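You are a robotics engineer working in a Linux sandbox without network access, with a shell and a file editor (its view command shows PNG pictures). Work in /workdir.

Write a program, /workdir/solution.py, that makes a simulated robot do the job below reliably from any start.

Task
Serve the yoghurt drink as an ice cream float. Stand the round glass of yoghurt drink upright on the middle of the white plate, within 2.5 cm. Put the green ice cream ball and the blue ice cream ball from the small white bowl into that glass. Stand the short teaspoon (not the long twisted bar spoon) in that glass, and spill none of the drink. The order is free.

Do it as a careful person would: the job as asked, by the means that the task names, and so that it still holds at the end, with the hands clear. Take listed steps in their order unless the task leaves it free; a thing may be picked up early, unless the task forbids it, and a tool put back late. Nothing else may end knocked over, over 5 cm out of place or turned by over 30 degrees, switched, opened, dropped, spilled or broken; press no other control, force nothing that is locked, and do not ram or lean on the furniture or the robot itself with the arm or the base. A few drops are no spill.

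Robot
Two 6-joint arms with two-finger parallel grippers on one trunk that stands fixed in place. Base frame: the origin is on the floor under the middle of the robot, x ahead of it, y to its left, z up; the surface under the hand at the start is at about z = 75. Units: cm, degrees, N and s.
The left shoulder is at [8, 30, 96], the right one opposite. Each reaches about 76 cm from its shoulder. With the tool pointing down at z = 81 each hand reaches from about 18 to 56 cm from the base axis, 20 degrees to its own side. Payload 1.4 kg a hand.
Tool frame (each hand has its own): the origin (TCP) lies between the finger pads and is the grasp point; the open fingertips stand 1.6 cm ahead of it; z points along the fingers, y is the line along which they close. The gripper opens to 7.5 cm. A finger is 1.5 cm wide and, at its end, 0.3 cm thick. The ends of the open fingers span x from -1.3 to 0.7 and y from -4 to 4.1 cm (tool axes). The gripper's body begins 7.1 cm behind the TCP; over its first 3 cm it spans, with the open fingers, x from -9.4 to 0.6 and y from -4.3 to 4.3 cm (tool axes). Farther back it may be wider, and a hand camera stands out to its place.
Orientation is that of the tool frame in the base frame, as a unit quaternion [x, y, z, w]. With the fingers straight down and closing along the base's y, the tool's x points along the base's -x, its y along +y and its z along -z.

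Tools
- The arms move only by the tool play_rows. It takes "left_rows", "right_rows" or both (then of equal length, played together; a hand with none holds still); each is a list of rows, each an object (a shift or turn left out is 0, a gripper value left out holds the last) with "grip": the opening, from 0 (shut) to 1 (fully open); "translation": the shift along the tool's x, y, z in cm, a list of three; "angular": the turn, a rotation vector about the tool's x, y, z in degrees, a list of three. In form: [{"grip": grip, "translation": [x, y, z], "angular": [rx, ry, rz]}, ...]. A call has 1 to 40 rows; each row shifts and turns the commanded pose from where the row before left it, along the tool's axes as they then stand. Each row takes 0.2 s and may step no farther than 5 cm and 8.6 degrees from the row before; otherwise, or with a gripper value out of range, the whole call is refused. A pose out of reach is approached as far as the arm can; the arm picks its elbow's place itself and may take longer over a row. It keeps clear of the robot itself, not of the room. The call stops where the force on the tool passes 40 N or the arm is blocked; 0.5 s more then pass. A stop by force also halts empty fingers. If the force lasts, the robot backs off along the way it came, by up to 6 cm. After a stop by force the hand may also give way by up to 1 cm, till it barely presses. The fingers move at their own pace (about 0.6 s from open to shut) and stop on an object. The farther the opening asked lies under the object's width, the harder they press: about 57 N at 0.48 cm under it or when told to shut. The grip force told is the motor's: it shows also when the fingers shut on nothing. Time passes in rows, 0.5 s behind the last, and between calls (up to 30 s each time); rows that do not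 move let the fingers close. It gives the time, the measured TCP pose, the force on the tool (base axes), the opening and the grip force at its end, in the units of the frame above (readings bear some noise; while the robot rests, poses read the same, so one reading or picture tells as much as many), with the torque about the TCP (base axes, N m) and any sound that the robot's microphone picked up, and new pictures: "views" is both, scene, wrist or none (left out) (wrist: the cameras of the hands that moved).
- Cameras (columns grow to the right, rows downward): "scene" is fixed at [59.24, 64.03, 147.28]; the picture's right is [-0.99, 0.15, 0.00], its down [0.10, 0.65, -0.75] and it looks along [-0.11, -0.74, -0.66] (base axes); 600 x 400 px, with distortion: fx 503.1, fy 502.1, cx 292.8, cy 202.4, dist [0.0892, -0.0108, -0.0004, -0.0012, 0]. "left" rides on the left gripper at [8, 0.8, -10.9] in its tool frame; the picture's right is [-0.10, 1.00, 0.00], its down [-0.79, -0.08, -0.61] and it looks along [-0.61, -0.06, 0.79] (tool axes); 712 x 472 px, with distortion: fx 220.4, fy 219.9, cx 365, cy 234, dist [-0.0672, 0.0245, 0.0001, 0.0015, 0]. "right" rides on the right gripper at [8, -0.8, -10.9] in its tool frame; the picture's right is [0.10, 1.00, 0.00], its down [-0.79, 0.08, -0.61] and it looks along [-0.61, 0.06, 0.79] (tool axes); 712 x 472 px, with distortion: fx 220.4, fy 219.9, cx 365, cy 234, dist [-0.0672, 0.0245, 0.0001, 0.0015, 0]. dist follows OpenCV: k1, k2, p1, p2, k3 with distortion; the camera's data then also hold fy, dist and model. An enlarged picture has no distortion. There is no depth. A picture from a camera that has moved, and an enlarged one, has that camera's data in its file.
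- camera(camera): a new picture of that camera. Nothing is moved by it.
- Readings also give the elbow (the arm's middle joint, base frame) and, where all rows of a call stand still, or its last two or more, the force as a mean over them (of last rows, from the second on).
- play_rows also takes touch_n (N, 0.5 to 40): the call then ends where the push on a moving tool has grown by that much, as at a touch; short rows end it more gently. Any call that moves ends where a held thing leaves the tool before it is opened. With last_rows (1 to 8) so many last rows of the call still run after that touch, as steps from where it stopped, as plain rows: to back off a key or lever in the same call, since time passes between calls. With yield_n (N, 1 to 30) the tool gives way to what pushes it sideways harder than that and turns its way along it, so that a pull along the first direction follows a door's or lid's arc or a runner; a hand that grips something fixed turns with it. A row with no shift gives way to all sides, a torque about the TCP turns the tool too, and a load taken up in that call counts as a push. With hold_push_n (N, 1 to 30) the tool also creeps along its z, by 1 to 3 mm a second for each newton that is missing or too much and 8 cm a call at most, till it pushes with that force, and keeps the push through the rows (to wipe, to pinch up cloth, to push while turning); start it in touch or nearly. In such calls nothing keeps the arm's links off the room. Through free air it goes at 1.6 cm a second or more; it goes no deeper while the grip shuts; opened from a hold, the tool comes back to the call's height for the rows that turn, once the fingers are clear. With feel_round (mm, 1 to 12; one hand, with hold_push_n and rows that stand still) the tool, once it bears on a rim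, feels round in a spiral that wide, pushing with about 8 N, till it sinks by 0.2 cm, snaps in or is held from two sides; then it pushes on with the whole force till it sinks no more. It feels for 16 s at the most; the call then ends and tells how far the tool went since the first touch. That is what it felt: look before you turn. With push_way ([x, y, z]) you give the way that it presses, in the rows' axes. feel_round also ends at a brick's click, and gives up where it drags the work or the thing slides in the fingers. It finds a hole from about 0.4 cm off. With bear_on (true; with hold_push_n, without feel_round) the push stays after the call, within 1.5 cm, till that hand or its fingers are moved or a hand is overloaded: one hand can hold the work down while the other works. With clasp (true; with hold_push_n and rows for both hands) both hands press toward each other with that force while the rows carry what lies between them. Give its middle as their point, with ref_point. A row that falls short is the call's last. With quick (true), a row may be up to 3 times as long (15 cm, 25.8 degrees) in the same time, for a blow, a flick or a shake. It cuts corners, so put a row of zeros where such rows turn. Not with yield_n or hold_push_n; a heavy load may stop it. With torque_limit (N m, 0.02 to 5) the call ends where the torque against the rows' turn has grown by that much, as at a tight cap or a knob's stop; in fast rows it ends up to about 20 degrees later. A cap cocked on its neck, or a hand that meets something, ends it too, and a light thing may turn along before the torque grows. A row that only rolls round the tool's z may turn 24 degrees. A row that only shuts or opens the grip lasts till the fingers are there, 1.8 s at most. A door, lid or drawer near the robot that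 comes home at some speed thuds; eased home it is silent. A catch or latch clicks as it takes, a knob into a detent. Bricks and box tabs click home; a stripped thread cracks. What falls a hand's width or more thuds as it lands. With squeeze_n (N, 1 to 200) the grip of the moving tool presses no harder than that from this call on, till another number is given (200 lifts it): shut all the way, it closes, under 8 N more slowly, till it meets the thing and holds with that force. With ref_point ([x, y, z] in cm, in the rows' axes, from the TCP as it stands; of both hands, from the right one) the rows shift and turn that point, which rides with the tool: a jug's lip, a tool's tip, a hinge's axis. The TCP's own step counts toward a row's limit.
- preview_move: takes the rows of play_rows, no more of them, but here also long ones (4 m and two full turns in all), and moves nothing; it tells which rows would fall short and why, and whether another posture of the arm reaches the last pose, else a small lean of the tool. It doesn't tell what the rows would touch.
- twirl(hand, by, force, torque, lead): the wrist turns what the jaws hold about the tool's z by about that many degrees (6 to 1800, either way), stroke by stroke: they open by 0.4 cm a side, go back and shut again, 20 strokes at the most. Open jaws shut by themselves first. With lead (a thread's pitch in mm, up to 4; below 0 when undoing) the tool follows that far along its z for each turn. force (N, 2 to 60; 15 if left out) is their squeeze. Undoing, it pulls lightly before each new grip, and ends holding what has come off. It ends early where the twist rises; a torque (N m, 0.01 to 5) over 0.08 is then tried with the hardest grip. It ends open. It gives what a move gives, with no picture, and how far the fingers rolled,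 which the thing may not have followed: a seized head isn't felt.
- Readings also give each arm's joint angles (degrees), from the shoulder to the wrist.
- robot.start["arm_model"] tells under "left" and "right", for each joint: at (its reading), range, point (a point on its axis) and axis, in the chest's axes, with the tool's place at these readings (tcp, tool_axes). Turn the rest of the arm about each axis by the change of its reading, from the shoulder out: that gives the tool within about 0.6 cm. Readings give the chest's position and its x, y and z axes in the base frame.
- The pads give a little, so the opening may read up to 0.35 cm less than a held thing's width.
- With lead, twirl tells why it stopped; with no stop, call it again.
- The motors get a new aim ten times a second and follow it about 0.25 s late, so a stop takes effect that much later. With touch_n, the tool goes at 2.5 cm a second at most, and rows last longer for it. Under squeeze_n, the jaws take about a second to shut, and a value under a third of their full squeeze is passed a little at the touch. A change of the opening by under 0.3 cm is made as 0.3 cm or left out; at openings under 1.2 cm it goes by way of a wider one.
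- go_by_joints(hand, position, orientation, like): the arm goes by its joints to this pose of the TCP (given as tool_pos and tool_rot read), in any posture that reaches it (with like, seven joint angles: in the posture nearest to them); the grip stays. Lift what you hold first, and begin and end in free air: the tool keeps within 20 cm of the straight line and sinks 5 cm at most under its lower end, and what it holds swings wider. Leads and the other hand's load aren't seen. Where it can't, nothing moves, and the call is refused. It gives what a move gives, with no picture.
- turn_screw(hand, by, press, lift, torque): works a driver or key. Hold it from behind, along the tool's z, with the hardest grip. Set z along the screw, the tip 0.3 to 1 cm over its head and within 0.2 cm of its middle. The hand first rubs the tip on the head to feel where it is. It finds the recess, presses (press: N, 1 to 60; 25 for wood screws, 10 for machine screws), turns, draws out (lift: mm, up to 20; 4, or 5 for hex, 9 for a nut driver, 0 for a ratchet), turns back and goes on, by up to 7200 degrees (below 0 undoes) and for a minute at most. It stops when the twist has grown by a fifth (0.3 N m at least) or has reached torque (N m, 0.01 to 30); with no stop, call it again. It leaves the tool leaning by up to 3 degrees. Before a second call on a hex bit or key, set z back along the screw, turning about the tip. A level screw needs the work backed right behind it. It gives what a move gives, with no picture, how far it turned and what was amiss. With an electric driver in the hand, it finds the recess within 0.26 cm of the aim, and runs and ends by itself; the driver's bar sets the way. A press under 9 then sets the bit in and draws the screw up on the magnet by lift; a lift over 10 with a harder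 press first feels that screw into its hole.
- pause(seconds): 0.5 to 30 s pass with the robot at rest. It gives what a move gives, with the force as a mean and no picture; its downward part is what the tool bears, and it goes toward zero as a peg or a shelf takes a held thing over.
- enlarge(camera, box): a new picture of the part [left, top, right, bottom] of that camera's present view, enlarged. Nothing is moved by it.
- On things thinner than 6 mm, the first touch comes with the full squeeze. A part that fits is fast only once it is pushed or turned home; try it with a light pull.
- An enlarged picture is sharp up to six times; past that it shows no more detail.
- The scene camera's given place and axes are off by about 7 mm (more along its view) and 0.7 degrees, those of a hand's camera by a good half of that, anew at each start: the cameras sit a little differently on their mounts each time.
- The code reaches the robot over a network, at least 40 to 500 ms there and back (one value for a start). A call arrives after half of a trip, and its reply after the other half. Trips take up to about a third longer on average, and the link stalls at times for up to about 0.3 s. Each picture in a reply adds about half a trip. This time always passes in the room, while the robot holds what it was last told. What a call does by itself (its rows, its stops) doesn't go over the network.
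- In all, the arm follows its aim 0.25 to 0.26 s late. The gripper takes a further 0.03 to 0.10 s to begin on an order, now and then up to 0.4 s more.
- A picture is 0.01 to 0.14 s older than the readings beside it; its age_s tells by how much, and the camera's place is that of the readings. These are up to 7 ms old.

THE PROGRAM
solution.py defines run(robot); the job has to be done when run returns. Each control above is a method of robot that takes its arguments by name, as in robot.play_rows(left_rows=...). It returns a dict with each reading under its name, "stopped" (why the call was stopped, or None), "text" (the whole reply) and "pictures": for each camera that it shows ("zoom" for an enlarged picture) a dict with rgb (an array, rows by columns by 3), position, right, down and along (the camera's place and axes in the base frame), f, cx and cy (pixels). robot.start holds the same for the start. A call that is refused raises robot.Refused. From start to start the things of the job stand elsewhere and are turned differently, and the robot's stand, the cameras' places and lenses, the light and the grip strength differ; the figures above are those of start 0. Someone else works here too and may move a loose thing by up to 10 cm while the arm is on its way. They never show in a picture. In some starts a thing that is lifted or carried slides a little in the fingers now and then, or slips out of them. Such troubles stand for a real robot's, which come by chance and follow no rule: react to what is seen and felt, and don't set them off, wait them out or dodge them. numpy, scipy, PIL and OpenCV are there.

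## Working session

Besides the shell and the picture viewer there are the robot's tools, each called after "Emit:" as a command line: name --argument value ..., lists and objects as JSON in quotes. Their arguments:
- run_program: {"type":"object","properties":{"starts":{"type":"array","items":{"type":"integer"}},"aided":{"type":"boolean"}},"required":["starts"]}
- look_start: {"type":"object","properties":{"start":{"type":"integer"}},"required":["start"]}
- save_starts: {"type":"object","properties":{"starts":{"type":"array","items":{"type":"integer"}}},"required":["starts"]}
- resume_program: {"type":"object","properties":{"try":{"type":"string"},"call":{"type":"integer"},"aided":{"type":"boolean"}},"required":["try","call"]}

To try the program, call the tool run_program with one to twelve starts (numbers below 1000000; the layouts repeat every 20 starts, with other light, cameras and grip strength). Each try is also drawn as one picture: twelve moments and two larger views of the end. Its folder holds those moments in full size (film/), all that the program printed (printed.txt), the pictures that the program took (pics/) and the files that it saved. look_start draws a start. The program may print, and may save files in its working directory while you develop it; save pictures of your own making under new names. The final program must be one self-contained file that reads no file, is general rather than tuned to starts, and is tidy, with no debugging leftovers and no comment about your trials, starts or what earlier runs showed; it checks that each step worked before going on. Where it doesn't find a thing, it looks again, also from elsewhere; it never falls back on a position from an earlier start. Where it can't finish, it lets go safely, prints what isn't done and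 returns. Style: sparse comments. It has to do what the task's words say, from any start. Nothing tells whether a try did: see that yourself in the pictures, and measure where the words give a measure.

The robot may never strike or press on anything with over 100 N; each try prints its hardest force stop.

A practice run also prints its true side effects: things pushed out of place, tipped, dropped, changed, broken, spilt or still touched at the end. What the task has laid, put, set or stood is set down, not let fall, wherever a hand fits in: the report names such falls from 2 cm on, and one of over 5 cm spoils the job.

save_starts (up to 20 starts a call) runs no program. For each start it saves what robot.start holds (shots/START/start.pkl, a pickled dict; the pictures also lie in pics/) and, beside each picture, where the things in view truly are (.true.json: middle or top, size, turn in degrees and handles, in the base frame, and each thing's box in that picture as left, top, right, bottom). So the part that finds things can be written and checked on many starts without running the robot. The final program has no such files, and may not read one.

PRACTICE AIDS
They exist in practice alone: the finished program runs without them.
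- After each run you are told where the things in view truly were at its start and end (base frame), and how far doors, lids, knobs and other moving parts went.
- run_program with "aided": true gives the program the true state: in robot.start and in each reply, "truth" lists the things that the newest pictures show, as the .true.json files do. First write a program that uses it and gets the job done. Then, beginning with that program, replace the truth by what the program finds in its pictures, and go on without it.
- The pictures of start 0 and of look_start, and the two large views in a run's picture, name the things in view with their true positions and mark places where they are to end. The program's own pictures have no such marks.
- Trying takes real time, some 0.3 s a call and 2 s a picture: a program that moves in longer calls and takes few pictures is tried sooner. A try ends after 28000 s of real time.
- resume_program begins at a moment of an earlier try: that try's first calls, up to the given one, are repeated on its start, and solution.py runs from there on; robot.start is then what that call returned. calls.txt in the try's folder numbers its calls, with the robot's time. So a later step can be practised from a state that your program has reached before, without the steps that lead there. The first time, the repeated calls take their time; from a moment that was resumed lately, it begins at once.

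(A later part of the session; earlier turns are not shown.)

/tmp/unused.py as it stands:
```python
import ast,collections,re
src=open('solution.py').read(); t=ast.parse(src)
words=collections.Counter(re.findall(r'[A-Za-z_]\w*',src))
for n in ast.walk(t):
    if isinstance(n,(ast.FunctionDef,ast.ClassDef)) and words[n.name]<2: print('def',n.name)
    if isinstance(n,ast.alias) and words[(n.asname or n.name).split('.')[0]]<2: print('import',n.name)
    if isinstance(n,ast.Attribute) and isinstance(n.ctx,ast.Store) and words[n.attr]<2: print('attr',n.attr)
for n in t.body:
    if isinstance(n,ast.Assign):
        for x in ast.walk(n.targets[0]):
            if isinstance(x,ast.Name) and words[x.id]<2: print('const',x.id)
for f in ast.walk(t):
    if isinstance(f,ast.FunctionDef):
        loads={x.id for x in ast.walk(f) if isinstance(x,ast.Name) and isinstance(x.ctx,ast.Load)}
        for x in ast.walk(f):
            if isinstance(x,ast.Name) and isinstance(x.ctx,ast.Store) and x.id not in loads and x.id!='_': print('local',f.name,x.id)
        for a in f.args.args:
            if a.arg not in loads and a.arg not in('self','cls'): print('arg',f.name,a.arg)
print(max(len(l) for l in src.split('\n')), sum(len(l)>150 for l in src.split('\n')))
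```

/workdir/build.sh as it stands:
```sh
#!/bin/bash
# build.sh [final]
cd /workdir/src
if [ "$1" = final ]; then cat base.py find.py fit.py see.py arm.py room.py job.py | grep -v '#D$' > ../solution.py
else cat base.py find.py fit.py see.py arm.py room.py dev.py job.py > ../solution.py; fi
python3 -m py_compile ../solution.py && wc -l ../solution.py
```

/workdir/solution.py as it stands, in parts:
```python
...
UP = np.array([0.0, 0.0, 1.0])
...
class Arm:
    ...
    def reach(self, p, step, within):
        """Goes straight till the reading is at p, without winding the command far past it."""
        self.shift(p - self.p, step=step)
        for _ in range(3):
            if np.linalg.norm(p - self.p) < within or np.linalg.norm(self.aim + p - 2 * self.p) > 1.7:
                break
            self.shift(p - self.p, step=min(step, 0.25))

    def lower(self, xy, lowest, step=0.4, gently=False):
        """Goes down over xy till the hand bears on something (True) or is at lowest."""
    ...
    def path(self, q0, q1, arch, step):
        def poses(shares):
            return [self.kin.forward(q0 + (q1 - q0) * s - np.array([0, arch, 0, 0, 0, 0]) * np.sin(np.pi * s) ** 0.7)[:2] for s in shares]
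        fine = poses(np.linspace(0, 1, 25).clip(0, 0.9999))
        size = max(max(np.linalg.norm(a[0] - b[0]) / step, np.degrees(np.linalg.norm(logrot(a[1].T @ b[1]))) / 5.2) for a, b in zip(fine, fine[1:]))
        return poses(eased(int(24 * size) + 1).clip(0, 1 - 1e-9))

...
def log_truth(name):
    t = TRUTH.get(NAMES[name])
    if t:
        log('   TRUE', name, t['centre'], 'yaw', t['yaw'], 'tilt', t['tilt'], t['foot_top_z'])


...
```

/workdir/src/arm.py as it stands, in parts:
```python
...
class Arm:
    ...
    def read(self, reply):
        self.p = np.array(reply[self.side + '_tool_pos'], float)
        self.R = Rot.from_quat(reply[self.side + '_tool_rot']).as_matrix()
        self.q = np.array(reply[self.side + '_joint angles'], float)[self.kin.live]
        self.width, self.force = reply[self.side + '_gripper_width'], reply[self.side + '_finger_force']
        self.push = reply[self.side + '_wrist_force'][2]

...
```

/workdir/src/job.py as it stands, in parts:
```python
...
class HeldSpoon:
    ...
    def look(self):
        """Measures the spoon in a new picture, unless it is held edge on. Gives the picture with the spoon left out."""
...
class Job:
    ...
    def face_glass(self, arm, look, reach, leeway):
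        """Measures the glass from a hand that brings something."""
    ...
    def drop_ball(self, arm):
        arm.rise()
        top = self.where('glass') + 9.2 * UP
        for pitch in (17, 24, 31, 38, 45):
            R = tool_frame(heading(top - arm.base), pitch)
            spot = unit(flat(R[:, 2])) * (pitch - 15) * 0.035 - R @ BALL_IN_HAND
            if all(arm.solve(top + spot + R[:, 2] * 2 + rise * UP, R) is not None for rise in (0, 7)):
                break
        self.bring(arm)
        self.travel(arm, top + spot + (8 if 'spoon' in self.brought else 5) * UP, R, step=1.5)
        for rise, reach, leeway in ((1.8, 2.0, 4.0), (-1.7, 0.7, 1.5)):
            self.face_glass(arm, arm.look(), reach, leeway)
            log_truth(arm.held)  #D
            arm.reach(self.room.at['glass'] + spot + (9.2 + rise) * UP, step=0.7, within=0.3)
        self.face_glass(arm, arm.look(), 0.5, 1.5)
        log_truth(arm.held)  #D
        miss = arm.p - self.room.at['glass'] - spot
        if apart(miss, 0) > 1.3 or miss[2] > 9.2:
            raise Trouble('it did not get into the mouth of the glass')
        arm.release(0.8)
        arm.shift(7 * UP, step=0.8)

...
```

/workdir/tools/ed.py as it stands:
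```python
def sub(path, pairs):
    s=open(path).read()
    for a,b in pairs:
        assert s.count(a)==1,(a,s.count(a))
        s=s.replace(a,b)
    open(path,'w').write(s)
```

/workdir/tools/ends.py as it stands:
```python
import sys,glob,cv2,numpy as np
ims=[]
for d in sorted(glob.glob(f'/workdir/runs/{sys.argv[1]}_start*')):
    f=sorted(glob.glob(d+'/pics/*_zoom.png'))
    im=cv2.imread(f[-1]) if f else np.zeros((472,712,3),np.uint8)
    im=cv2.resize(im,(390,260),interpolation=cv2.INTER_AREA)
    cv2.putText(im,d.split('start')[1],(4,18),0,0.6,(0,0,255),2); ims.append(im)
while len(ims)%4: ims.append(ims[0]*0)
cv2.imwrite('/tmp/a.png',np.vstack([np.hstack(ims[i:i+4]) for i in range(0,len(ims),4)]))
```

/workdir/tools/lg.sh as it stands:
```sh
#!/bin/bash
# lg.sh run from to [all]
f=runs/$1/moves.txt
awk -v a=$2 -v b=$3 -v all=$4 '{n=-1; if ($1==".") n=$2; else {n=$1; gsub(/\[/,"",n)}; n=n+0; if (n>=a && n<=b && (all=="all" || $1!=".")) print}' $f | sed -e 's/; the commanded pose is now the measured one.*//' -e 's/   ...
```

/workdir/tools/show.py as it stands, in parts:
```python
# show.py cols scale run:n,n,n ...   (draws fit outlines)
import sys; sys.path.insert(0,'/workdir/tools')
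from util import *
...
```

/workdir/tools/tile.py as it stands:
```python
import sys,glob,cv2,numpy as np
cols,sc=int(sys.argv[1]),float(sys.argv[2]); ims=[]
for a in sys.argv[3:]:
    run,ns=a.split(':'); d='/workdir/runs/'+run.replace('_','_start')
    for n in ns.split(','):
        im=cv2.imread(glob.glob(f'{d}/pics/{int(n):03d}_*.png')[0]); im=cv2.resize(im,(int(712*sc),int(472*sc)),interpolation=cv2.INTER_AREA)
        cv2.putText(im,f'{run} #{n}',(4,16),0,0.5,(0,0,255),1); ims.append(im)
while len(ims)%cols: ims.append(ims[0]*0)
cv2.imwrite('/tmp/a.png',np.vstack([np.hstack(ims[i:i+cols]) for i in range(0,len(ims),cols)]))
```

```bash
cd /workdir && W=130 tools/lg.sh 060_start169 176 188 all | grep " \. "; cat > /tmp/r1.py <<'E'
import glob,re,numpy as np
# height of the tcp over the glass foot at each release of a ball, and lag
for d in sorted(glob.glob('runs/05[29]*')+glob.glob('runs/06*')):
    L=open(d+'/moves.txt').read().split('\n'); out=[]
    for i,l in enumerate(L):
        m=re.search(r'TRUE (green|blue) \[([-\d., ]+)\]',l)
        if m and re.search(r'n=4 .* w=(2\.[6-9]|3\.\d)',L[i+1]):
            out.append(float(m.group(2).split(',')[2]))
    print(d[5:],out,end='; ')
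E
python3 /tmp/r1.py
```

```text
 . 177 r n=6 p=[47.14 13.89 85.84] lag=[-0.12 0.39 0.91] [ 0.4 -0.6 -0.2] F=[0.2, 1.2, 1.6] w=2.16 1.1 
 . 179 r n=3 p=[47.02 13.49 86.46] lag=[-0.24 -0.01 -0.63] [-0.5 0.3 -0.1] F=[-4.3, -2.1, -2.9] w=2.16 0.8 
 . 180 r n=3 p=[46.8 13.43 89.38] lag=[-0.22 -0.02 -1.35] [-1. 0.8 0.4] F=[-4.8, -5.2, -2.8] w=2.16 1.1 
 . 182 r n=3 p=[47.07 13.68 88.92] lag=[-0.09 0.11 -0.06] [-0.3 0.1 0.3] F=[3.9, 3.2, 2.0] w=2.16 1.5 
 . 183 r n=6 p=[46.9 13.39 87.17] lag=[-0.14 -0.04 -0.53] [-0.7 0.6 0.3] F=[0.7, 0.7, -1.4] w=2.16 1.5 
 . 184 r n=2 p=[46.94 13.56 87.53] lag=[-0.14 -0.02 -0.64] [-0.5 0.4 0.3] F=[-5.1, -6.4, -2.1] w=2.16 1.2 
 . 186 r n=5 p=[47.07 13.73 85.56] lag=[-0.01 0.17 0.82] [ 0.4 -0.4 0.3] F=[0.4, 0.4, 2.2] w=2.16 1.8 
 . 188 r n=4 p=[47.04 13.73 85.43] lag=[-0.04 0.17 0.69] [ 0.3 -0.3 0.4] F=[0.4, -1.1, 1.1] w=2.96 0.0 
052_start148 [83.3, 83.6]; 052_start149 [82.8, 83.1]; 052_start150 [83.4, 83.8]; 052_start151 []; 052_start152 [83.0, 84.1]; 052_start153 [83.6, 83.8]; 052_start154 [83.5, 83.4]; 052_start155 [83.2, 83.6]; 052_start156 [83.5, 83.6]; 052_start157 [83.4, 83.6]; 059_start148 [83.7, 83.6]; 059_start151 [83.5, 83.7]; 059_start152 [83.6, 83.8]; 059_start155 [83.1, 83.6]; 059_start158 [83.3, 83.7]; 059_start159 [83.4, 83.5]; 059_start160 [83.3, 83.4]; 059_start161 [83.8, 83.6]; 059_start162 [83.1, 83.9]; 059_start163 [84.8, 83.9]; 059_start164 [83.1, 84.1]; 059_start165 [83.4, 84.1]; 060_start130 [82.9, 83.5]; 060_start152 [83.0, 83.9]; 060_start159 [83.9, 83.7]; 060_start166 [82.8, 83.8]; 060_start167 [84.8, 84.0]; 060_start168 [83.7, 83.7]; 060_start169 [84.2, 84.9]; 060_start170 [83.0, 83.4]; 060_start171 [83.1, 83.4]; 060_start172 [84.2, 83.4]; 060_start173 [83.8, 82.7]; 060_start174 [83.3, 83.2]; 
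```

```bash
cd /workdir && cat > /tmp/p4.py <<'E'
import sys; sys.path.insert(0,'/workdir/tools')
from ed import sub
sub('src/job.py',[
('''        for rise, reach, leeway in ((1.8, 2.0, 4.0), (-1.7, 0.7, 1.5)):
            self.face_glass(arm, arm.look(), reach, leeway)
            log_truth(arm.held)  #D
            arm.reach(self.room.at['glass'] + spot + (9.2 + rise) * UP, step=0.7, within=0.3)
''','''        self.face_glass(arm, arm.look(), 2.0, 4.0)
        arm.reach(self.room.at['glass'] + spot + 11 * UP, step=0.7, within=0.3)
        self.face_glass(arm, arm.look(), 0.7, 1.5)
        log_truth(arm.held)  #D
        goal = self.room.at['glass'] + spot
        arm.lower(goal, goal[2] + 7.9, step=0.55)
''')])
E
python3 /tmp/p4.py && ./build.sh final && python3 /tmp/unused.py; grep -n "#D\|log(\|log_\|truth" solution.py | head; cp solution.py bak/v12_final_a.py
```

```text
1714 ../solution.py
arg plate_outline eye
arg bowl_outline eye
151 1
127:    r, g, b = np.log(rgb.astype(np.float32) + 12).transpose(2, 0, 1)
```

Emit:
run_program --starts '[175,176,177,178,179,180,181,182,183,189]'

```text
start 175: the program ran to its end; ended at 384 s after 228 calls; force stops 0; side effects: none; picture: runs/061_start175/film.png
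truly, at the start (base frame, cm): round glass middle [70.2, 4.1, 79.6], turned -90.0 degrees; side plate middle [37.6, 4.3, 76.0], turned 179.0 degrees; green ice cream ball middle [33.0, -16.0, 76.7], turned -90.0 degrees; blue ice cream ball middle [35.0, -12.0, 76.7], turned -90.0 degrees; teaspoon middle [29.4, 31.4, 75.7], turned 9.0 degrees; glass top [70.2, 4.1, 75.4], turned -90.0 degrees; small bowl middle [34.0, -14.0, 77.3], turned -90.0 degrees; mug middle [42.0, 44.5, 79.7], turned 110.0 degrees; bar spoon middle [38.0, -40.0, 75.4], turned -90.0 degrees
truly, at the end (base frame, cm): round glass middle [37.7, 4.3, 80.2], turned -106.0 degrees; side plate middle [37.6, 4.3, 76.0], turned 179.0 degrees; green ice cream ball middle [36.9, 1.9, 78.6], turned -109.0 degrees; blue ice cream ball middle [36.1, 6.0, 78.6], turned -37.0 degrees; teaspoon middle [38.0, 3.5, 82.0], turned 123.0 degrees; paper straw middle [42.2, 63.1, 85.8], turned -84.0 degrees; paper straw middle [39.5, 68.0, 85.8], turned 145.0 degrees; paper straw middle [43.5, 63.5, 85.8], turned -50.0 degrees; paper straw middle [40.2, 68.6, 85.8], turned 134.0 degrees; paper straw middle [44.2, 64.1, 85.8], turned -37.0 degrees; tall glass middle [44.0, 55.0, 82.5], turned -90.0 degrees; paper straw middle [44.7, 64.9, 85.8], turned -26.0 degrees; mug middle [42.0, 44.5, 79.7], turned 110.0 degrees; paper straw middle [45.0, 65.7, 85.8], turned -14.0 degrees; bar spoon middle [38.0, -40.0, 75.4], turned -90.0 degrees; pint glass middle [41.9, 66.1, 82.5], turned -90.0 degrees
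truly, parts that move: window handle turns from 0 (shut) to 90 (open) degrees: 0 at the start, 0 to 0 on the way, 0 at the end
the teaspoon is not there yet: the left arm halted: stopped in row 11 (left hand): the held thing left the tool; the commanded pose is now the measured one

start 176: the program ran to its end; ended at 383 s after 229 calls; force stops 0; side effects: none; picture: runs/061_start176/film.png
truly, at the start (base frame, cm): round glass middle [70.2, -0.9, 79.6], turned -90.0 degrees; side plate middle [41.2, 2.1, 76.0], turned -13.0 degrees; green ice cream ball middle [33.0, -21.0, 76.7], turned -90.0 degrees; blue ice cream ball middle [35.0, -17.0, 76.7], turned -90.0 degrees; teaspoon middle [27.1, 23.3, 75.7], turned 58.0 degrees; mug middle [42.0, 39.5, 79.7], turned 110.0 degrees; small bowl middle [34.0, -19.0, 77.3], turned -90.0 degrees; opened yoghurt bottle middle [56.5, 30.0, 79.9], turned 80.0 degrees; tall glass middle [44.0, 50.0, 82.5], turned -90.0 degrees; bar spoon middle [38.0, -45.0, 75.4], turned -90.0 degrees; crumpled foil lid middle [60.1, 23.2, 75.3], turned -38.0 degrees; paper straw middle [42.2, 58.1, 85.8], turned -84.0 degrees; paper straw middle [43.5, 58.5, 85.8], turned -50.0 degrees; paper straw middle [44.2, 59.1, 85.8], turned -37.0 degrees; paper straw middle [44.7, 59.9, 85.8], turned -26.0 degrees; crumpled foil lid middle [67.1, -26.1, 75.4], turned -88.0 degrees
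truly, at the end (base frame, cm): round glass middle [41.0, 2.1, 80.2], turned -71.0 degrees; side plate middle [41.2, 2.1, 76.0], turned -13.0 degrees; green ice cream ball middle [41.7, -0.2, 78.6], turned -122.0 degrees; blue ice cream ball middle [40.1, 1.5, 78.6], turned -143.0 degrees; teaspoon middle [42.3, 1.7, 82.4], turned 121.0 degrees; bar spoon middle [38.0, -45.0, 75.4], turned -90.0 degrees; mug middle [42.0, 39.5, 79.7], turned 110.0 degrees; small bowl middle [34.0, -19.0, 77.3], turned -90.0 degrees
truly, parts that move: kitchen scale tare button slides from 0 (shut) to 2 (open) mm: -0 at the start, -0 to -0 on the way, -0 at the end; window handle turns from 0 (shut) to 90 (open) degrees: 0 at the start, 0 to 0 on the way, 0 at the end
the teaspoon is not there yet: the left arm halted: stopped in row 10 (left hand): the held thing left the tool; the commanded pose is now the measured one

start 177: the program ran to its end; ended at 269 s after 170 calls; force stops 0; side effects: none; picture: runs/061_start177/film.png
truly, at the start (base frame, cm): round glass middle [70.2, 4.1, 79.6], turned -90.0 degrees; side plate middle [31.0, 3.1, 76.0], turned 80.0 degrees; green ice cream ball middle [33.0, -16.0, 76.7], turned -90.0 degrees; blue ice cream ball middle [35.0, -12.0, 76.7], turned -90.0 degrees; teaspoon middle [31.3, 25.1, 75.7], turned -70.0 degrees; glass top [70.2, 4.1, 75.4], turned -90.0 degrees; bar spoon middle [38.0, -40.0, 75.4], turned -90.0 degrees; small bowl middle [34.0, -14.0, 77.3], turned -90.0 degrees; crumpled foil lid middle [67.1, -21.1, 75.4], turned -88.0 degrees; sealed ice cream pouch middle [72.2, -35.0, 76.3]; coaster middle [65.5, -50.5, 75.3], turned -70.0 degrees; squeezed yoghurt bottle middle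 [78.2, -18.8, 76.9], turned 170.0 degrees; mug middle [42.0, 44.5, 79.7], turned 110.0 degrees; opened yoghurt bottle middle [56.5, 35.0, 79.9], turned 80.0 degrees; coaster middle [77.5, -50.5, 75.3], turned -90.0 degrees
truly, at the end (base frame, cm): round glass middle [31.0, 3.2, 80.2], turned -129.0 degrees; side plate middle [31.0, 3.1, 76.0], turned 80.0 degrees; green ice cream ball middle [33.3, 2.4, 78.6], turned -18.0 degrees; blue ice cream ball middle [28.8, 2.0, 78.6], turned -59.0 degrees; teaspoon middle [31.6, 2.6, 82.1], turned 102.0 degrees; mug middle [42.0, 44.5, 79.7], turned 110.0 degrees; bar spoon middle [38.0, -40.0, 75.4], turned -90.0 degrees; opened yoghurt bottle middle [56.5, 35.0, 79.9], turned 80.0 degrees
truly, parts that move: window handle turns from 0 (shut) to 90 (open) degrees: 0 at the start, 0 to 0 on the way, 0 at the end

start 178: the program ran to its end; ended at 348 s after 193 calls; force stops 0; side effects: none; picture: runs/061_start178/film.png
truly, at the start (base frame, cm): round glass middle [70.2, -5.9, 79.6], turned -90.0 degrees; side plate middle [34.0, -5.0, 76.0], turned -90.0 degrees; green ice cream ball middle [33.0, -26.0, 76.7], turned -90.0 degrees; blue ice cream ball middle [35.0, -22.0, 76.7], turned -90.0 degrees; teaspoon middle [44.1, 17.1, 75.7], turned -156.0 degrees; glass top [70.2, -5.9, 75.4], turned -90.0 degrees; small bowl middle [34.0, -24.0, 77.3], turned -90.0 degrees; mug middle [42.0, 34.5, 79.7], turned 110.0 degrees; tall glass middle [44.0, 45.0, 82.5], turned -90.0 degrees; paper straw middle [42.3, 53.1, 85.8], turned -84.0 degrees; paper straw middle [43.5, 53.5, 85.8], turned -50.0 degrees; paper straw middle [44.3, 54.1, 85.8], turned -37.0 degrees; paper straw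 middle [44.7, 54.8, 85.8], turned -26.0 degrees; paper straw middle [39.5, 58.0, 85.8], turned 145.0 degrees; paper straw middle [45.0, 55.7, 85.8], turned -14.0 degrees; paper straw middle [40.2, 58.6, 85.8], turned 134.0 degrees
truly, at the end (base frame, cm): round glass middle [34.0, -4.9, 80.2], turned -58.0 degrees; side plate middle [34.0, -5.0, 76.0], turned -90.0 degrees; green ice cream ball middle [34.7, -7.0, 78.6], turned -105.0 degrees; teaspoon middle [34.5, -5.6, 82.0], turned 131.0 degrees; paper straw middle [39.5, 58.0, 85.8], turned 145.0 degrees; paper straw middle [40.2, 58.6, 85.8], turned 134.0 degrees; paper straw middle [42.3, 53.1, 85.8], turned -84.0 degrees; paper straw middle [43.5, 53.5, 85.8], turned -50.0 degrees; paper straw middle [44.3, 54.1, 85.8], turned -37.0 degrees; paper straw middle [44.7, 54.8, 85.8], turned -26.0 degrees; paper straw middle [45.0, 55.7, 85.8], turned -14.0 degrees; pint glass middle [42.0, 56.1, 82.5], turned -90.0 degrees; tall glass middle [44.0, 45.0, 82.5], turned -90.0 degrees; bar spoon middle [38.0, -50.0, 75.4], turned -90.0 degrees; mug middle [42.0, 34.5, 79.7], turned 110.0 degrees; lid middle [58.5, 55.0, 98.1], turned -78.0 degrees
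truly, parts that move: syrup pump slides from 0 (shut) to 13 (open) mm: -0 at the start, -0 to -0 on the way, -0 at the end; cold key of the frother slides from 0 (shut) to 2 (open) mm: -0 at the start, -0 to -0 on the way, -0 at the end; window handle turns from 0 (shut) to 90 (open) degrees: 0 at the start, 0 to 0 on the way, 0 at the end

start 179: the program ran to its end; ended at 565 s after 303 calls; force stops 0; side effects: none; picture: runs/061_start179/film.png
truly, at the start (base frame, cm): round glass middle [70.2, -5.9, 79.6], turned -90.0 degrees; side plate middle [25.7, -0.1, 76.0], turned -87.0 degrees; green ice cream ball middle [33.0, -26.0, 76.7], turned -90.0 degrees; blue ice cream ball middle [35.0, -22.0, 76.7], turned -90.0 degrees; teaspoon middle [46.3, 7.4, 75.7], turned -173.0 degrees; glass top [70.2, -5.9, 75.4], turned -90.0 degrees; mug middle [42.0, 34.5, 79.7], turned 110.0 degrees; small bowl middle [34.0, -24.0, 77.3], turned -90.0 degrees; tall glass middle [44.0, 45.0, 82.5], turned -90.0 degrees; paper straw middle [42.3, 53.1, 85.8], turned -84.0 degrees; paper straw middle [43.5, 53.5, 85.8], turned -50.0 degrees; paper straw middle [44.3, 54.1, 85.8], turned -37.0 degrees; paper straw middle [44.7, 54.8, 85.8], turned -26.0 degrees; paper straw middle [39.5, 58.0, 85.8], turned 145.0 degrees; paper straw middle [45.0, 55.7, 85.8], turned -14.0 degrees; paper straw middle [40.2, 58.6, 85.8], turned 134.0 degrees
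truly, at the end (base frame, cm): round glass middle [25.7, -0.1, 80.2], turned -28.0 degrees; side plate middle [25.7, -0.1, 76.0], turned -87.0 degrees; blue ice cream ball middle [25.9, 1.2, 78.6], turned -46.0 degrees; teaspoon middle [25.4, 0.9, 81.9], turned -82.0 degrees; paper straw middle [39.5, 58.0, 85.8], turned 145.0 degrees; paper straw middle [40.2, 58.6, 85.8], turned 134.0 degrees; paper straw middle [42.3, 53.1, 85.8], turned -84.0 degrees; paper straw middle [43.5, 53.5, 85.8], turned -50.0 degrees; paper straw middle [44.3, 54.1, 85.8], turned -37.0 degrees; paper straw middle [44.2, 58.2, 85.8], turned 48.0 degrees; paper straw middle [44.8, 57.1, 85.8], turned 15.0 degrees; pint glass middle [42.0, 56.1, 82.5], turned -90.0 degrees; tall glass middle [44.0, 45.0, 82.5], turned -90.0 degrees; bar spoon middle [38.0, -50.0, 75.4], turned -90.0 degrees; lid middle [58.5, 55.0, 98.1], turned -78.0 degrees; mug middle [42.0, 34.5, 79.7], turned 110.0 degrees
truly, parts that move: syrup pump slides from 0 (shut) to 13 (open) mm: -0 at the start, -0 to -0 on the way, -0 at the end; window handle turns from 0 (shut) to 90 (open) degrees: 0 at the start, 0 to 0 on the way, 0 at the end
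trying again: the blue ball was missed
the teaspoon is not there yet: the left arm halted: stopped in row 18 (left hand): the held thing left the tool; the commanded pose is now the measured one

start 180: the program ran to its end; ended at 548 s after 294 calls; force stops 0; side effects: none; picture: runs/061_start180/film.png
truly, at the start (base frame, cm): round glass middle [70.2, -5.9, 79.6], turned -90.0 degrees; side plate middle [34.6, 2.8, 76.0], turned 99.0 degrees; green ice cream ball middle [33.0, -26.0, 76.7], turned -90.0 degrees; blue ice cream ball middle [35.0, -22.0, 76.7], turned -90.0 degrees; teaspoon middle [36.2, 20.2, 75.7], turned 24.0 degrees; glass top [70.2, -5.9, 75.4], turned -90.0 degrees; small bowl middle [34.0, -24.0, 77.3], turned -90.0 degrees; mug middle [42.0, 34.5, 79.7], turned 110.0 degrees; opened yoghurt bottle middle [56.5, 25.0, 79.9], turned 80.0 degrees
truly, at the end (base frame, cm): round glass middle [34.5, 3.0, 80.2], turned -62.0 degrees; side plate middle [34.6, 2.8, 76.0], turned 99.0 degrees; blue ice cream ball middle [35.6, 0.7, 78.6], turned -114.0 degrees; teaspoon middle [35.1, 2.4, 82.0], turned 133.0 degrees; paper straw middle [39.5, 58.0, 85.8], turned 145.0 degrees; paper straw middle [40.2, 58.6, 85.8], turned 134.0 degrees; paper straw middle [42.3, 53.1, 85.8], turned -84.0 degrees; paper straw middle [43.5, 53.5, 85.8], turned -50.0 degrees; paper straw middle [44.3, 54.1, 85.8], turned -37.0 degrees; paper straw middle [44.7, 54.8, 85.8], turned -26.0 degrees; paper straw middle [45.0, 55.7, 85.8], turned -14.0 degrees; pint glass middle [42.0, 56.1, 82.5], turned -90.0 degrees; tall glass middle [44.0, 45.0, 82.5], turned -90.0 degrees; bar spoon middle [38.0, -50.0, 75.4], turned -90.0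 degrees; lid middle [58.5, 55.0, 98.1], turned -78.0 degrees; mug middle [42.0, 34.5, 79.7], turned 110.0 degrees
truly, parts that move: kitchen scale tare button slides from 0 (shut) to 2 (open) mm: -0 at the start, -0 to -0 on the way, -0 at the end; syrup pump slides from 0 (shut) to 13 (open) mm: -0 at the start, -0 to -0 on the way, -0 at the end; cold key of the frother slides from 0 (shut) to 2 (open) mm: -0 at the start, -0 to -0 on the way, -0 at the end; window handle turns from 0 (shut) to 90 (open) degrees: 0 at the start, 0 to 0 on the way, 0 at the end
trying again: the teaspoon is not where it was
the teaspoon is not there yet: the left arm halted: stopped in row 24 (left hand): the held thing left the tool; the commanded pose is now the measured one

start 181: the program ran to its end; ended at 353 s after 219 calls; force stops 0; side effects: none; picture: runs/061_start181/film.png
truly, at the start (base frame, cm): round glass middle [70.2, -10.9, 79.6], turned -90.0 degrees; side plate middle [39.3, -7.4, 76.0], turned 88.0 degrees; green ice cream ball middle [33.0, -31.0, 76.7], turned -90.0 degrees; blue ice cream ball middle [35.0, -27.0, 76.7], turned -90.0 degrees; teaspoon middle [40.9, 9.7, 75.7], turned -74.0 degrees; glass top [70.2, -10.9, 75.4], turned -90.0 degrees; small bowl middle [34.0, -29.0, 77.3], turned -90.0 degrees; mug middle [42.0, 29.5, 79.7], turned 110.0 degrees; paper straw middle [42.3, 48.1, 85.8], turned -84.0 degrees; tall glass middle [44.0, 40.0, 82.5], turned -90.0 degrees; paper straw middle [43.5, 48.5, 85.8], turned -50.0 degrees; paper straw middle [44.3, 49.1, 85.8], turned -37.0 degrees; paper straw middle [44.7, 49.8, 85.8], turned -26.0 degrees; paper straw middle [39.5, 53.0, 85.8], turned 145.0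 degrees; paper straw middle [45.0, 50.7, 85.8], turned -14.0 degrees; paper straw middle [40.2, 53.6, 85.8], turned 134.0 degrees
truly, at the end (base frame, cm): round glass middle [39.1, -7.4, 80.2], turned -75.0 degrees; side plate middle [39.3, -7.4, 76.0], turned 88.0 degrees; green ice cream ball middle [37.0, -8.7, 78.6], turned 53.0 degrees; blue ice cream ball middle [39.5, -5.1, 78.6], turned -106.0 degrees; teaspoon middle [39.9, -7.1, 82.0], turned -147.0 degrees; glass top [39.1, -7.4, 76.0], turned -75.0 degrees; bar spoon middle [38.0, -55.0, 75.4], turned -90.0 degrees; small bowl middle [33.4, -29.3, 77.3], turned -92.0 degrees; mug middle [42.0, 29.5, 79.7], turned 110.0 degrees
truly, parts that move: kitchen scale tare button slides from 0 (shut) to 2 (open) mm: -0 at the start, -0 to -0 on the way, -0 at the end; syrup pump slides from 0 (shut) to 13 (open) mm: -0 at the start, -0 to -0 on the way, -0 at the end; cold key of the frother slides from 0 (shut) to 2 (open) mm: -0 at the start, -0 to -0 on the way, -0 at the end
trying again: the green ball was missed
the teaspoon is not there yet: the left arm halted: stopped in row 12 (left hand): the held thing left the tool; the commanded pose is now the measured one

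start 182: the program ran to its end; ended at 546 s after 274 calls; force stops 0; side effects: something was spilt; picture: runs/061_start182/film.png
truly, at the start (base frame, cm): round glass middle [70.2, -5.9, 79.6], turned -90.0 degrees; side plate middle [26.8, -4.8, 76.0], turned -89.0 degrees; green ice cream ball middle [33.0, -26.0, 76.7], turned -90.0 degrees; blue ice cream ball middle [35.0, -22.0, 76.7], turned -90.0 degrees; teaspoon middle [42.2, 17.7, 75.7], turned 167.0 degrees; glass top [70.2, -5.9, 75.4], turned -90.0 degrees; mug middle [42.0, 34.5, 79.7], turned 110.0 degrees; tall glass middle [44.0, 45.0, 82.5], turned -90.0 degrees; small bowl middle [34.0, -24.0, 77.3], turned -90.0 degrees; paper straw middle [42.2, 53.1, 85.8], turned -84.0 degrees; paper straw middle [43.5, 53.5, 85.8], turned -50.0 degrees; paper straw middle [44.2, 54.1, 85.8], turned -37.0 degrees; paper straw middle [44.7, 54.9, 85.8], turned -26.0 degrees; paper straw middle [39.5, 58.0, 85.8], turned 145.0 degrees; paper straw middle [45.0, 55.7, 85.8], turned -14.0 degrees; paper straw middle [40.2, 58.6, 85.8], turned 134.0 degrees
truly, at the end (base frame, cm): round glass middle [27.0, -4.8, 80.2], turned -40.0 degrees; side plate middle [26.8, -4.8, 76.0], turned -89.0 degrees; green ice cream ball middle [25.9, -7.0, 78.5], turned -93.0 degrees; teaspoon middle [27.3, -5.6, 82.0], turned 100.0 degrees; paper straw middle [39.5, 58.0, 85.8], turned 145.0 degrees; paper straw middle [40.2, 58.6, 85.8], turned 134.0 degrees; paper straw middle [42.2, 53.1, 85.8], turned -84.0 degrees; paper straw middle [43.5, 53.5, 85.8], turned -50.0 degrees; paper straw middle [44.2, 54.1, 85.8], turned -37.0 degrees; paper straw middle [44.7, 54.9, 85.8], turned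 -26.0 degrees; paper straw middle [44.2, 58.2, 85.8], turned 48.0 degrees; pint glass middle [41.9, 56.1, 82.5], turned -90.0 degrees; tall glass middle [44.0, 45.0, 82.5], turned -90.0 degrees; bar spoon middle [38.0, -50.0, 75.4], turned -90.0 degrees; mug middle [42.0, 34.5, 79.7], turned 110.0 degrees; lid middle [58.5, 55.0, 98.1], turned -78.0 degrees
truly, parts that move: syrup pump slides from 0 (shut) to 13 (open) mm: -0 at the start, -0 to -0 on the way, -0 at the end; cold key of the frother slides from 0 (shut) to 2 (open) mm: -0 at the start, -0 to -0 on the way, -0 at the end; window handle turns from 0 (shut) to 90 (open) degrees: 0 at the start, 0 to 0 on the way, 0 at the end
the glass is not there yet: the right arm halted: stopped in row 4 (right hand): the held thing left the tool; the commanded pose is now the measured one
the teaspoon is not there yet: the left arm halted: stopped in row 6 (left hand): the held thing left the tool; the commanded pose is now the measured one

start 183: the program ran to its end; ended at 313 s after 200 calls; force stops 0; side effects: none; picture: runs/061_start183/film.png
truly, at the start (base frame, cm): round glass middle [75.2, -5.9, 79.6], turned -90.0 degrees; side plate middle [37.0, -3.1, 76.0], turned -155.0 degrees; green ice cream ball middle [38.0, -26.0, 76.7], turned -90.0 degrees; blue ice cream ball middle [40.0, -22.0, 76.7], turned -90.0 degrees; teaspoon middle [33.9, 23.6, 75.7], turned -167.0 degrees; glass top [75.2, -5.9, 75.4], turned -90.0 degrees; small bowl middle [39.0, -24.0, 77.3], turned -90.0 degrees; mug middle [47.0, 34.5, 79.7], turned 110.0 degrees; opened yoghurt bottle middle [61.5, 25.0, 79.9], turned 80.0 degrees
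truly, at the end (base frame, cm): round glass middle [37.2, -2.9, 80.2], turned -75.0 degrees; side plate middle [37.0, -3.1, 76.0], turned -155.0 degrees; blue ice cream ball middle [36.8, -5.3, 78.6], turned -50.0 degrees; teaspoon middle [37.4, -3.8, 82.0], turned 125.0 degrees; paper straw middle [44.5, 58.0, 85.8], turned 145.0 degrees; paper straw middle [45.2, 58.6, 85.8], turned 134.0 degrees; paper straw middle [47.3, 53.1, 85.8], turned -84.0 degrees; paper straw middle [48.5, 53.5, 85.8], turned -50.0 degrees; paper straw middle [49.3, 54.1, 85.8], turned -37.0 degrees; paper straw middle [49.7, 54.8, 85.8], turned -26.0 degrees; paper straw middle [50.0, 55.7, 85.8], turned -14.0 degrees; pint glass middle [47.0, 56.1, 82.5], turned -90.0 degrees; bar spoon middle [43.0, -50.0, 75.4], turned -90.0 degrees; tall glass middle [49.0, 45.0, 82.5], turned -90.0 degrees; mug middle [47.0, 34.5, 79.7], turned 110.0 degrees; window handle middle [14.6, -79.9, 128.7], turned to 0.0 degrees (shut 0.0, open 90.0)
truly, parts that move: window handle turns from 0 (shut) to 90 (open) degrees: 0 at the start, 0 to 0 on the way, 0 at the end

start 189: the program ran to its end; ended at 349 s after 180 calls; force stops 0; side effects: none; picture: runs/061_start189/film.png
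truly, at the start (base frame, cm): round glass middle [71.5, 34.9, 79.6], turned -45.0 degrees; side plate middle [46.5, 14.2, 76.0], turned -161.0 degrees; green ice cream ball middle [59.4, -5.7, 76.7], turned -45.0 degrees; blue ice cream ball middle [58.0, -1.4, 76.7], turned -45.0 degrees; teaspoon middle [24.7, 15.3, 75.7], turned -130.0 degrees; glass top [71.5, 34.9, 75.4], turned -45.0 degrees; mug middle [23.0, 43.5, 79.7], turned 155.0 degrees; opened yoghurt bottle middle [40.0, 47.0, 79.9], turned 125.0 degrees; small bowl middle [58.7, -3.5, 77.3], turned -45.0 degrees; tall glass middle [17.0, 52.3, 82.5], turned -45.0 degrees; crumpled foil lid middle [47.3, 44.8, 75.3], turned 7.0 degrees; foil lid of the white yoghurt bottle middle [65.0, 45.2, 84.6]
truly, at the end (base frame, cm): round glass middle [46.8, 14.3, 80.2], turned -71.0 degrees; side plate middle [46.5, 14.2, 76.0], turned -160.0 degrees; green ice cream ball middle [47.2, 11.9, 78.6], turned -30.0 degrees; teaspoon middle [47.5, 14.1, 82.0], turned 162.0 degrees; paper straw middle [10.6, 58.0, 85.8], turned -5.0 degrees; paper straw middle [10.0, 56.8, 85.8], turned -39.0 degrees; paper straw middle [10.7, 58.9, 85.8], turned 8.0 degrees; tall glass middle [17.0, 52.3, 82.5], turned -45.0 degrees; paper straw middle [10.5, 59.8, 85.8], turned 19.0 degrees; mug middle [23.0, 43.5, 79.7], turned 155.0 degrees; milk carton middle [20.2, 69.6, 86.6], turned -33.0 degrees; paper straw middle [7.7, 61.8, 85.8], turned 93.0 degrees; paper straw middle [4.6, 58.3, 85.8], turned -170.0 degrees; paper straw middle [4.6, 59.2, 85.8], turned 179.0 degrees; pint glass middle [7.7, 58.7, 82.5], turned -45.0 degrees; opened yoghurt bottle middle [40.0, 47.0, 79.9], turned 125.0 degrees
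truly, parts that move: syrup pump slides from 0 (shut) to 13 (open) mm: -0 at the start, -0 to -0 on the way, -0 at the end; cold key of the frother slides from 0 (shut) to 2 (open) mm: -0 at the start, -0 to -0 on the way, -0 at the end; hot key of the frother slides from 0 (shut) to 2 (open) mm: -0 at the start, -0 to -0 on the way, -0 at the end
```

```bash
cd /workdir && python3 tools/ends.py 061 && cp /tmp/a.png /tmp/b.png; ls runs/061_start182/pics | grep png | tr '\n' ' '; sed -n 14,60p runs/061_start182/calls.txt | cut -c1-140
```

```text
000_left.png 000_right.png 000_scene.png 005_scene.png 009_right.png 012_right.png 014_right.png 016_right.png 019_right.png 022_right.png 023_right.png 031_right.png 039_right.png 041_right.png 044_right.png 048_scene.png 052_right.png 054_right.png 057_right.png 059_right.png 061_right.png 064_right.png 065_right.png 071_right.png 073_right.png 076_right.png 078_right.png 098_right.png 101_right.png 103_right.png 106_right.png 120_right.png 122_right.png 131_right.png 133_right.png 137_right.png 140_right.png 142_right.png 144_right.png 161_right.png 164_right.png 173_right.png 178_right.png 181_scene.png 183_scene.png 184_right.png 187_scene.png 188_right.png 191_scene.png 192_right.png 196_scene.png 197_left.png 200_scene.png 201_left.png 204_scene.png 205_left.png 208_left.png 210_left.png 213_left.png 215_left.png 217_left.png 219_left.png 249_left.png 251_left.png 254_left.png 256_left.png 271_left.png 273_left.png 275_left.png 277_left.png 290_left.png 293_left.png 305_left.png 312_left.png 313_zoom.png 14 29.3 s play_rows
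15 29.4 s camera
16 31.4 s play_rows
17 33.4 s play_rows
18 33.5 s camera
19 34.2 s camera
20 36.9 s play_rows
21 38.7 s play_rows
22 40.5 s play_rows
23 41.7 s play_rows
24 43.9 s play_rows
25 44.0 s camera
26 47.3 s play_rows
27 48.8 s pause
28 50.6 s play_rows
29 54.4 s play_rows
30 57.1 s play_rows
31 57.2 s camera
32 61.3 s play_rows
33 61.4 s camera
34 66.7 s play_rows
35 66.8 s camera
36 71.3 s play_rows
37 75.1 s play_rows
38 75.2 s camera
39 79.8 s play_rows
40 81.2 s play_rows
41 81.2 s camera
42 84.5 s play_rows
43 84.6 s camera
44 87.1 s play_rows
45 87.1 s camera
46 89.2 s play_rows
47 89.2 s camera
48 91.7 s play_rows
49 91.7 s camera
50 94.4 s play_rows
51 94.5 s camera
52 95.2 s camera
53 97.6 s play_rows
54 99.4 s play_rows
55 100.6 s play_rows
56 102.5 s play_rows
57 102.6 s camera
58 105.4 s play_rows
59 105.5 s camera
60 108.8 s play_rows
```

View /tmp/b.png

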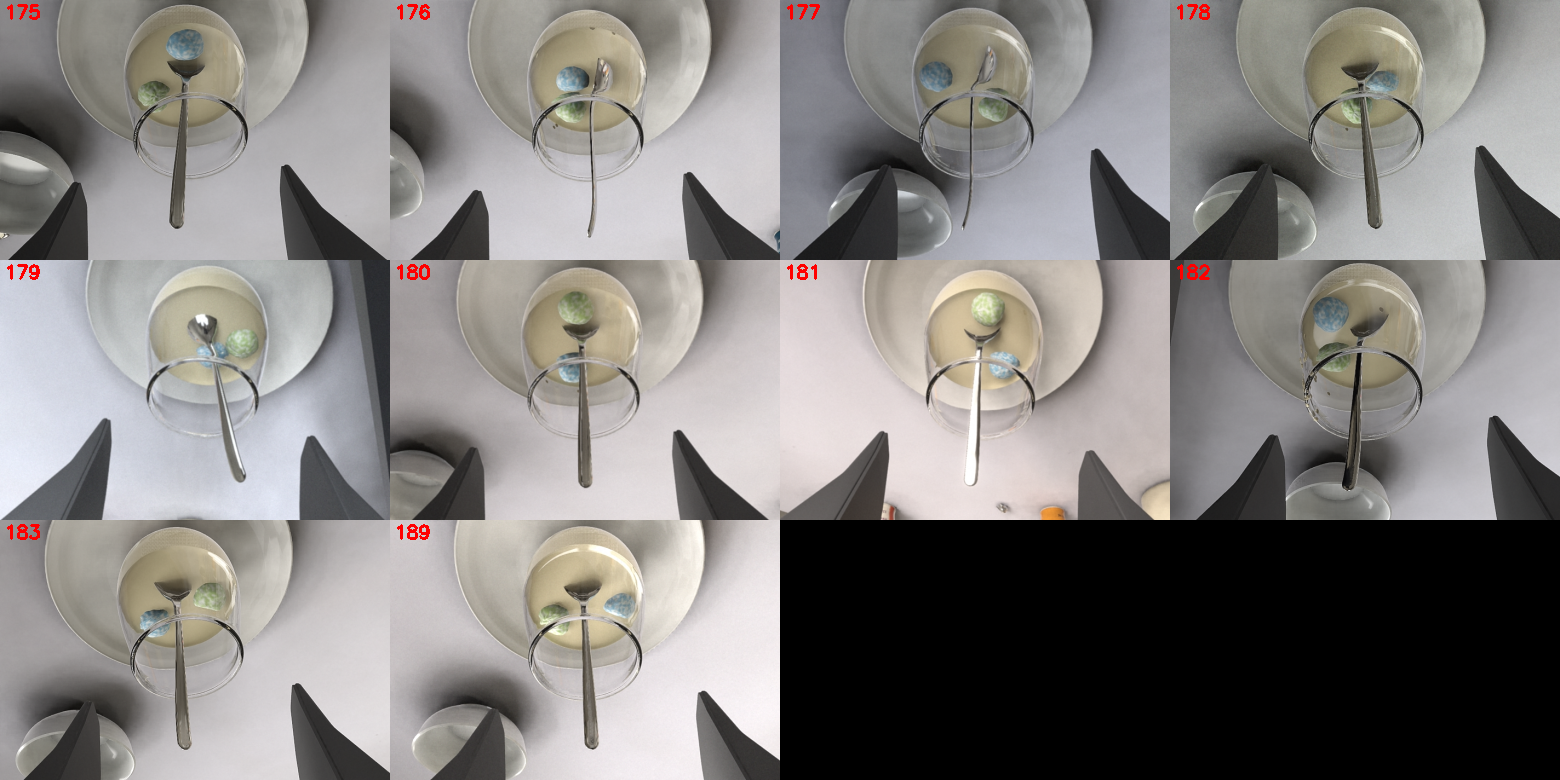

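```bash
cd /workdir; ls; wc -l solution.py src/*.py; cmp solution.py bak/v12_final_a.py && echo same; ls runs/061_start182 runs/061_start182/pics | head -120; cat runs/061_start182/printed.txt
```

```text
__pycache__
bak
build.sh
pics
runs
see_v2.py.bak
shots
solution.py
src
start0
tools
  1714 solution.py
   242 src/arm.py
    45 src/arm0.py
    96 src/arm1.py
   112 src/base.py
    81 src/dev.py
    19 src/e1.py
    29 src/e10.py
    17 src/e11.py
    66 src/e12.py
    28 src/e2.py
    31 src/e3.py
    40 src/e4.py
    71 src/e5.py
    52 src/e6.py
    41 src/e7.py
    38 src/e8.py
    24 src/e9.py
   188 src/find.py
    59 src/fit.py
   873 src/job.py
    94 src/room.py
   179 src/see.py
  4139 total
same
runs/061_start182:
calls.txt
film
film.png
pics
printed.txt
solution.py

runs/061_start182/pics:
000_left.json
000_left.png
000_right.json
000_right.png
000_scene.json
000_scene.png
005_scene.json
005_scene.png
009_right.json
009_right.png
012_right.json
012_right.png
014_right.json
014_right.png
016_right.json
016_right.png
019_right.json
019_right.png
022_right.json
022_right.png
023_right.json
023_right.png
031_right.json
031_right.png
039_right.json
039_right.png
041_right.json
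041_right.png
044_right.json
044_right.png
048_scene.json
048_scene.png
052_right.json
052_right.png
054_right.json
054_right.png
057_right.json
057_right.png
059_right.json
059_right.png
061_right.json
061_right.png
064_right.json
064_right.png
065_right.json
065_right.png
071_right.json
071_right.png
073_right.json
073_right.png
076_right.json
076_right.png
078_right.json
078_right.png
098_right.json
098_right.png
101_right.json
101_right.png
103_right.json
103_right.png
106_right.json
106_right.png
120_right.json
120_right.png
122_right.json
122_right.png
131_right.json
131_right.png
133_right.json
133_right.png
137_right.json
137_right.png
140_right.json
140_right.png
142_right.json
142_right.png
144_right.json
144_right.png
161_right.json
161_right.png
164_right.json
164_right.png
173_right.json
173_right.png
178_right.json
178_right.png
181_scene.json
181_scene.png
183_scene.json
183_scene.png
184_right.json
184_right.png
187_scene.json
187_scene.png
188_right.json
188_right.png
191_scene.json
191_scene.png
192_right.json
192_right.png
196_scene.json
196_scene.png
197_left.json
197_left.png
200_scene.json
200_scene.png
201_left.json
201_left.png
204_scene.json
204_scene.png
205_left.json
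the glass is not there yet: the right arm halted: stopped in row 4 (right hand): the held thing left the tool; the commanded pose is now the measured one
the teaspoon is not there yet: the left arm halted: stopped in row 6 (left hand): the held thing left the tool; the commanded pose is now the measured one
```

```bash
cd /workdir; cat runs/061_start182/calls.txt | cut -c1-220 | head -70
```

```text
1 3.7 s play_rows
2 7.7 s play_rows
3 10.2 s play_rows
4 10.3 s camera
5 15.9 s play_rows
6 17.5 s play_rows
7 17.5 s camera
8 21.8 s play_rows
9 21.9 s camera
10 24.3 s play_rows
11 24.4 s camera
12 26.5 s play_rows
13 26.5 s camera
14 29.3 s play_rows
15 29.4 s camera
16 31.4 s play_rows
17 33.4 s play_rows
18 33.5 s camera
19 34.2 s camera
20 36.9 s play_rows
21 38.7 s play_rows
22 40.5 s play_rows
23 41.7 s play_rows
24 43.9 s play_rows
25 44.0 s camera
26 47.3 s play_rows
27 48.8 s pause
28 50.6 s play_rows
29 54.4 s play_rows
30 57.1 s play_rows
31 57.2 s camera
32 61.3 s play_rows
33 61.4 s camera
34 66.7 s play_rows
35 66.8 s camera
36 71.3 s play_rows
37 75.1 s play_rows
38 75.2 s camera
39 79.8 s play_rows
40 81.2 s play_rows
41 81.2 s camera
42 84.5 s play_rows
43 84.6 s camera
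44 87.1 s play_rows
45 87.1 s camera
46 89.2 s play_rows
47 89.2 s camera
48 91.7 s play_rows
49 91.7 s camera
50 94.4 s play_rows
51 94.5 s camera
52 95.2 s camera
53 97.6 s play_rows
54 99.4 s play_rows
55 100.6 s play_rows
56 102.5 s play_rows
57 102.6 s camera
58 105.4 s play_rows
59 105.5 s camera
60 108.8 s play_rows
61 108.9 s camera
62 111.7 s play_rows
63 111.8 s camera
64 113.9 s play_rows
65 114.9 s play_rows
66 115.9 s play_rows
67 116.8 s play_rows
68 117.8 s play_rows
69 118.8 s play_rows
70 119.7 s play_rows
```

```bash
cd /workdir; python3 tools/tile.py 2 1.0 061_182:23,31,39,41,44,48
```

```text
(no output)
```

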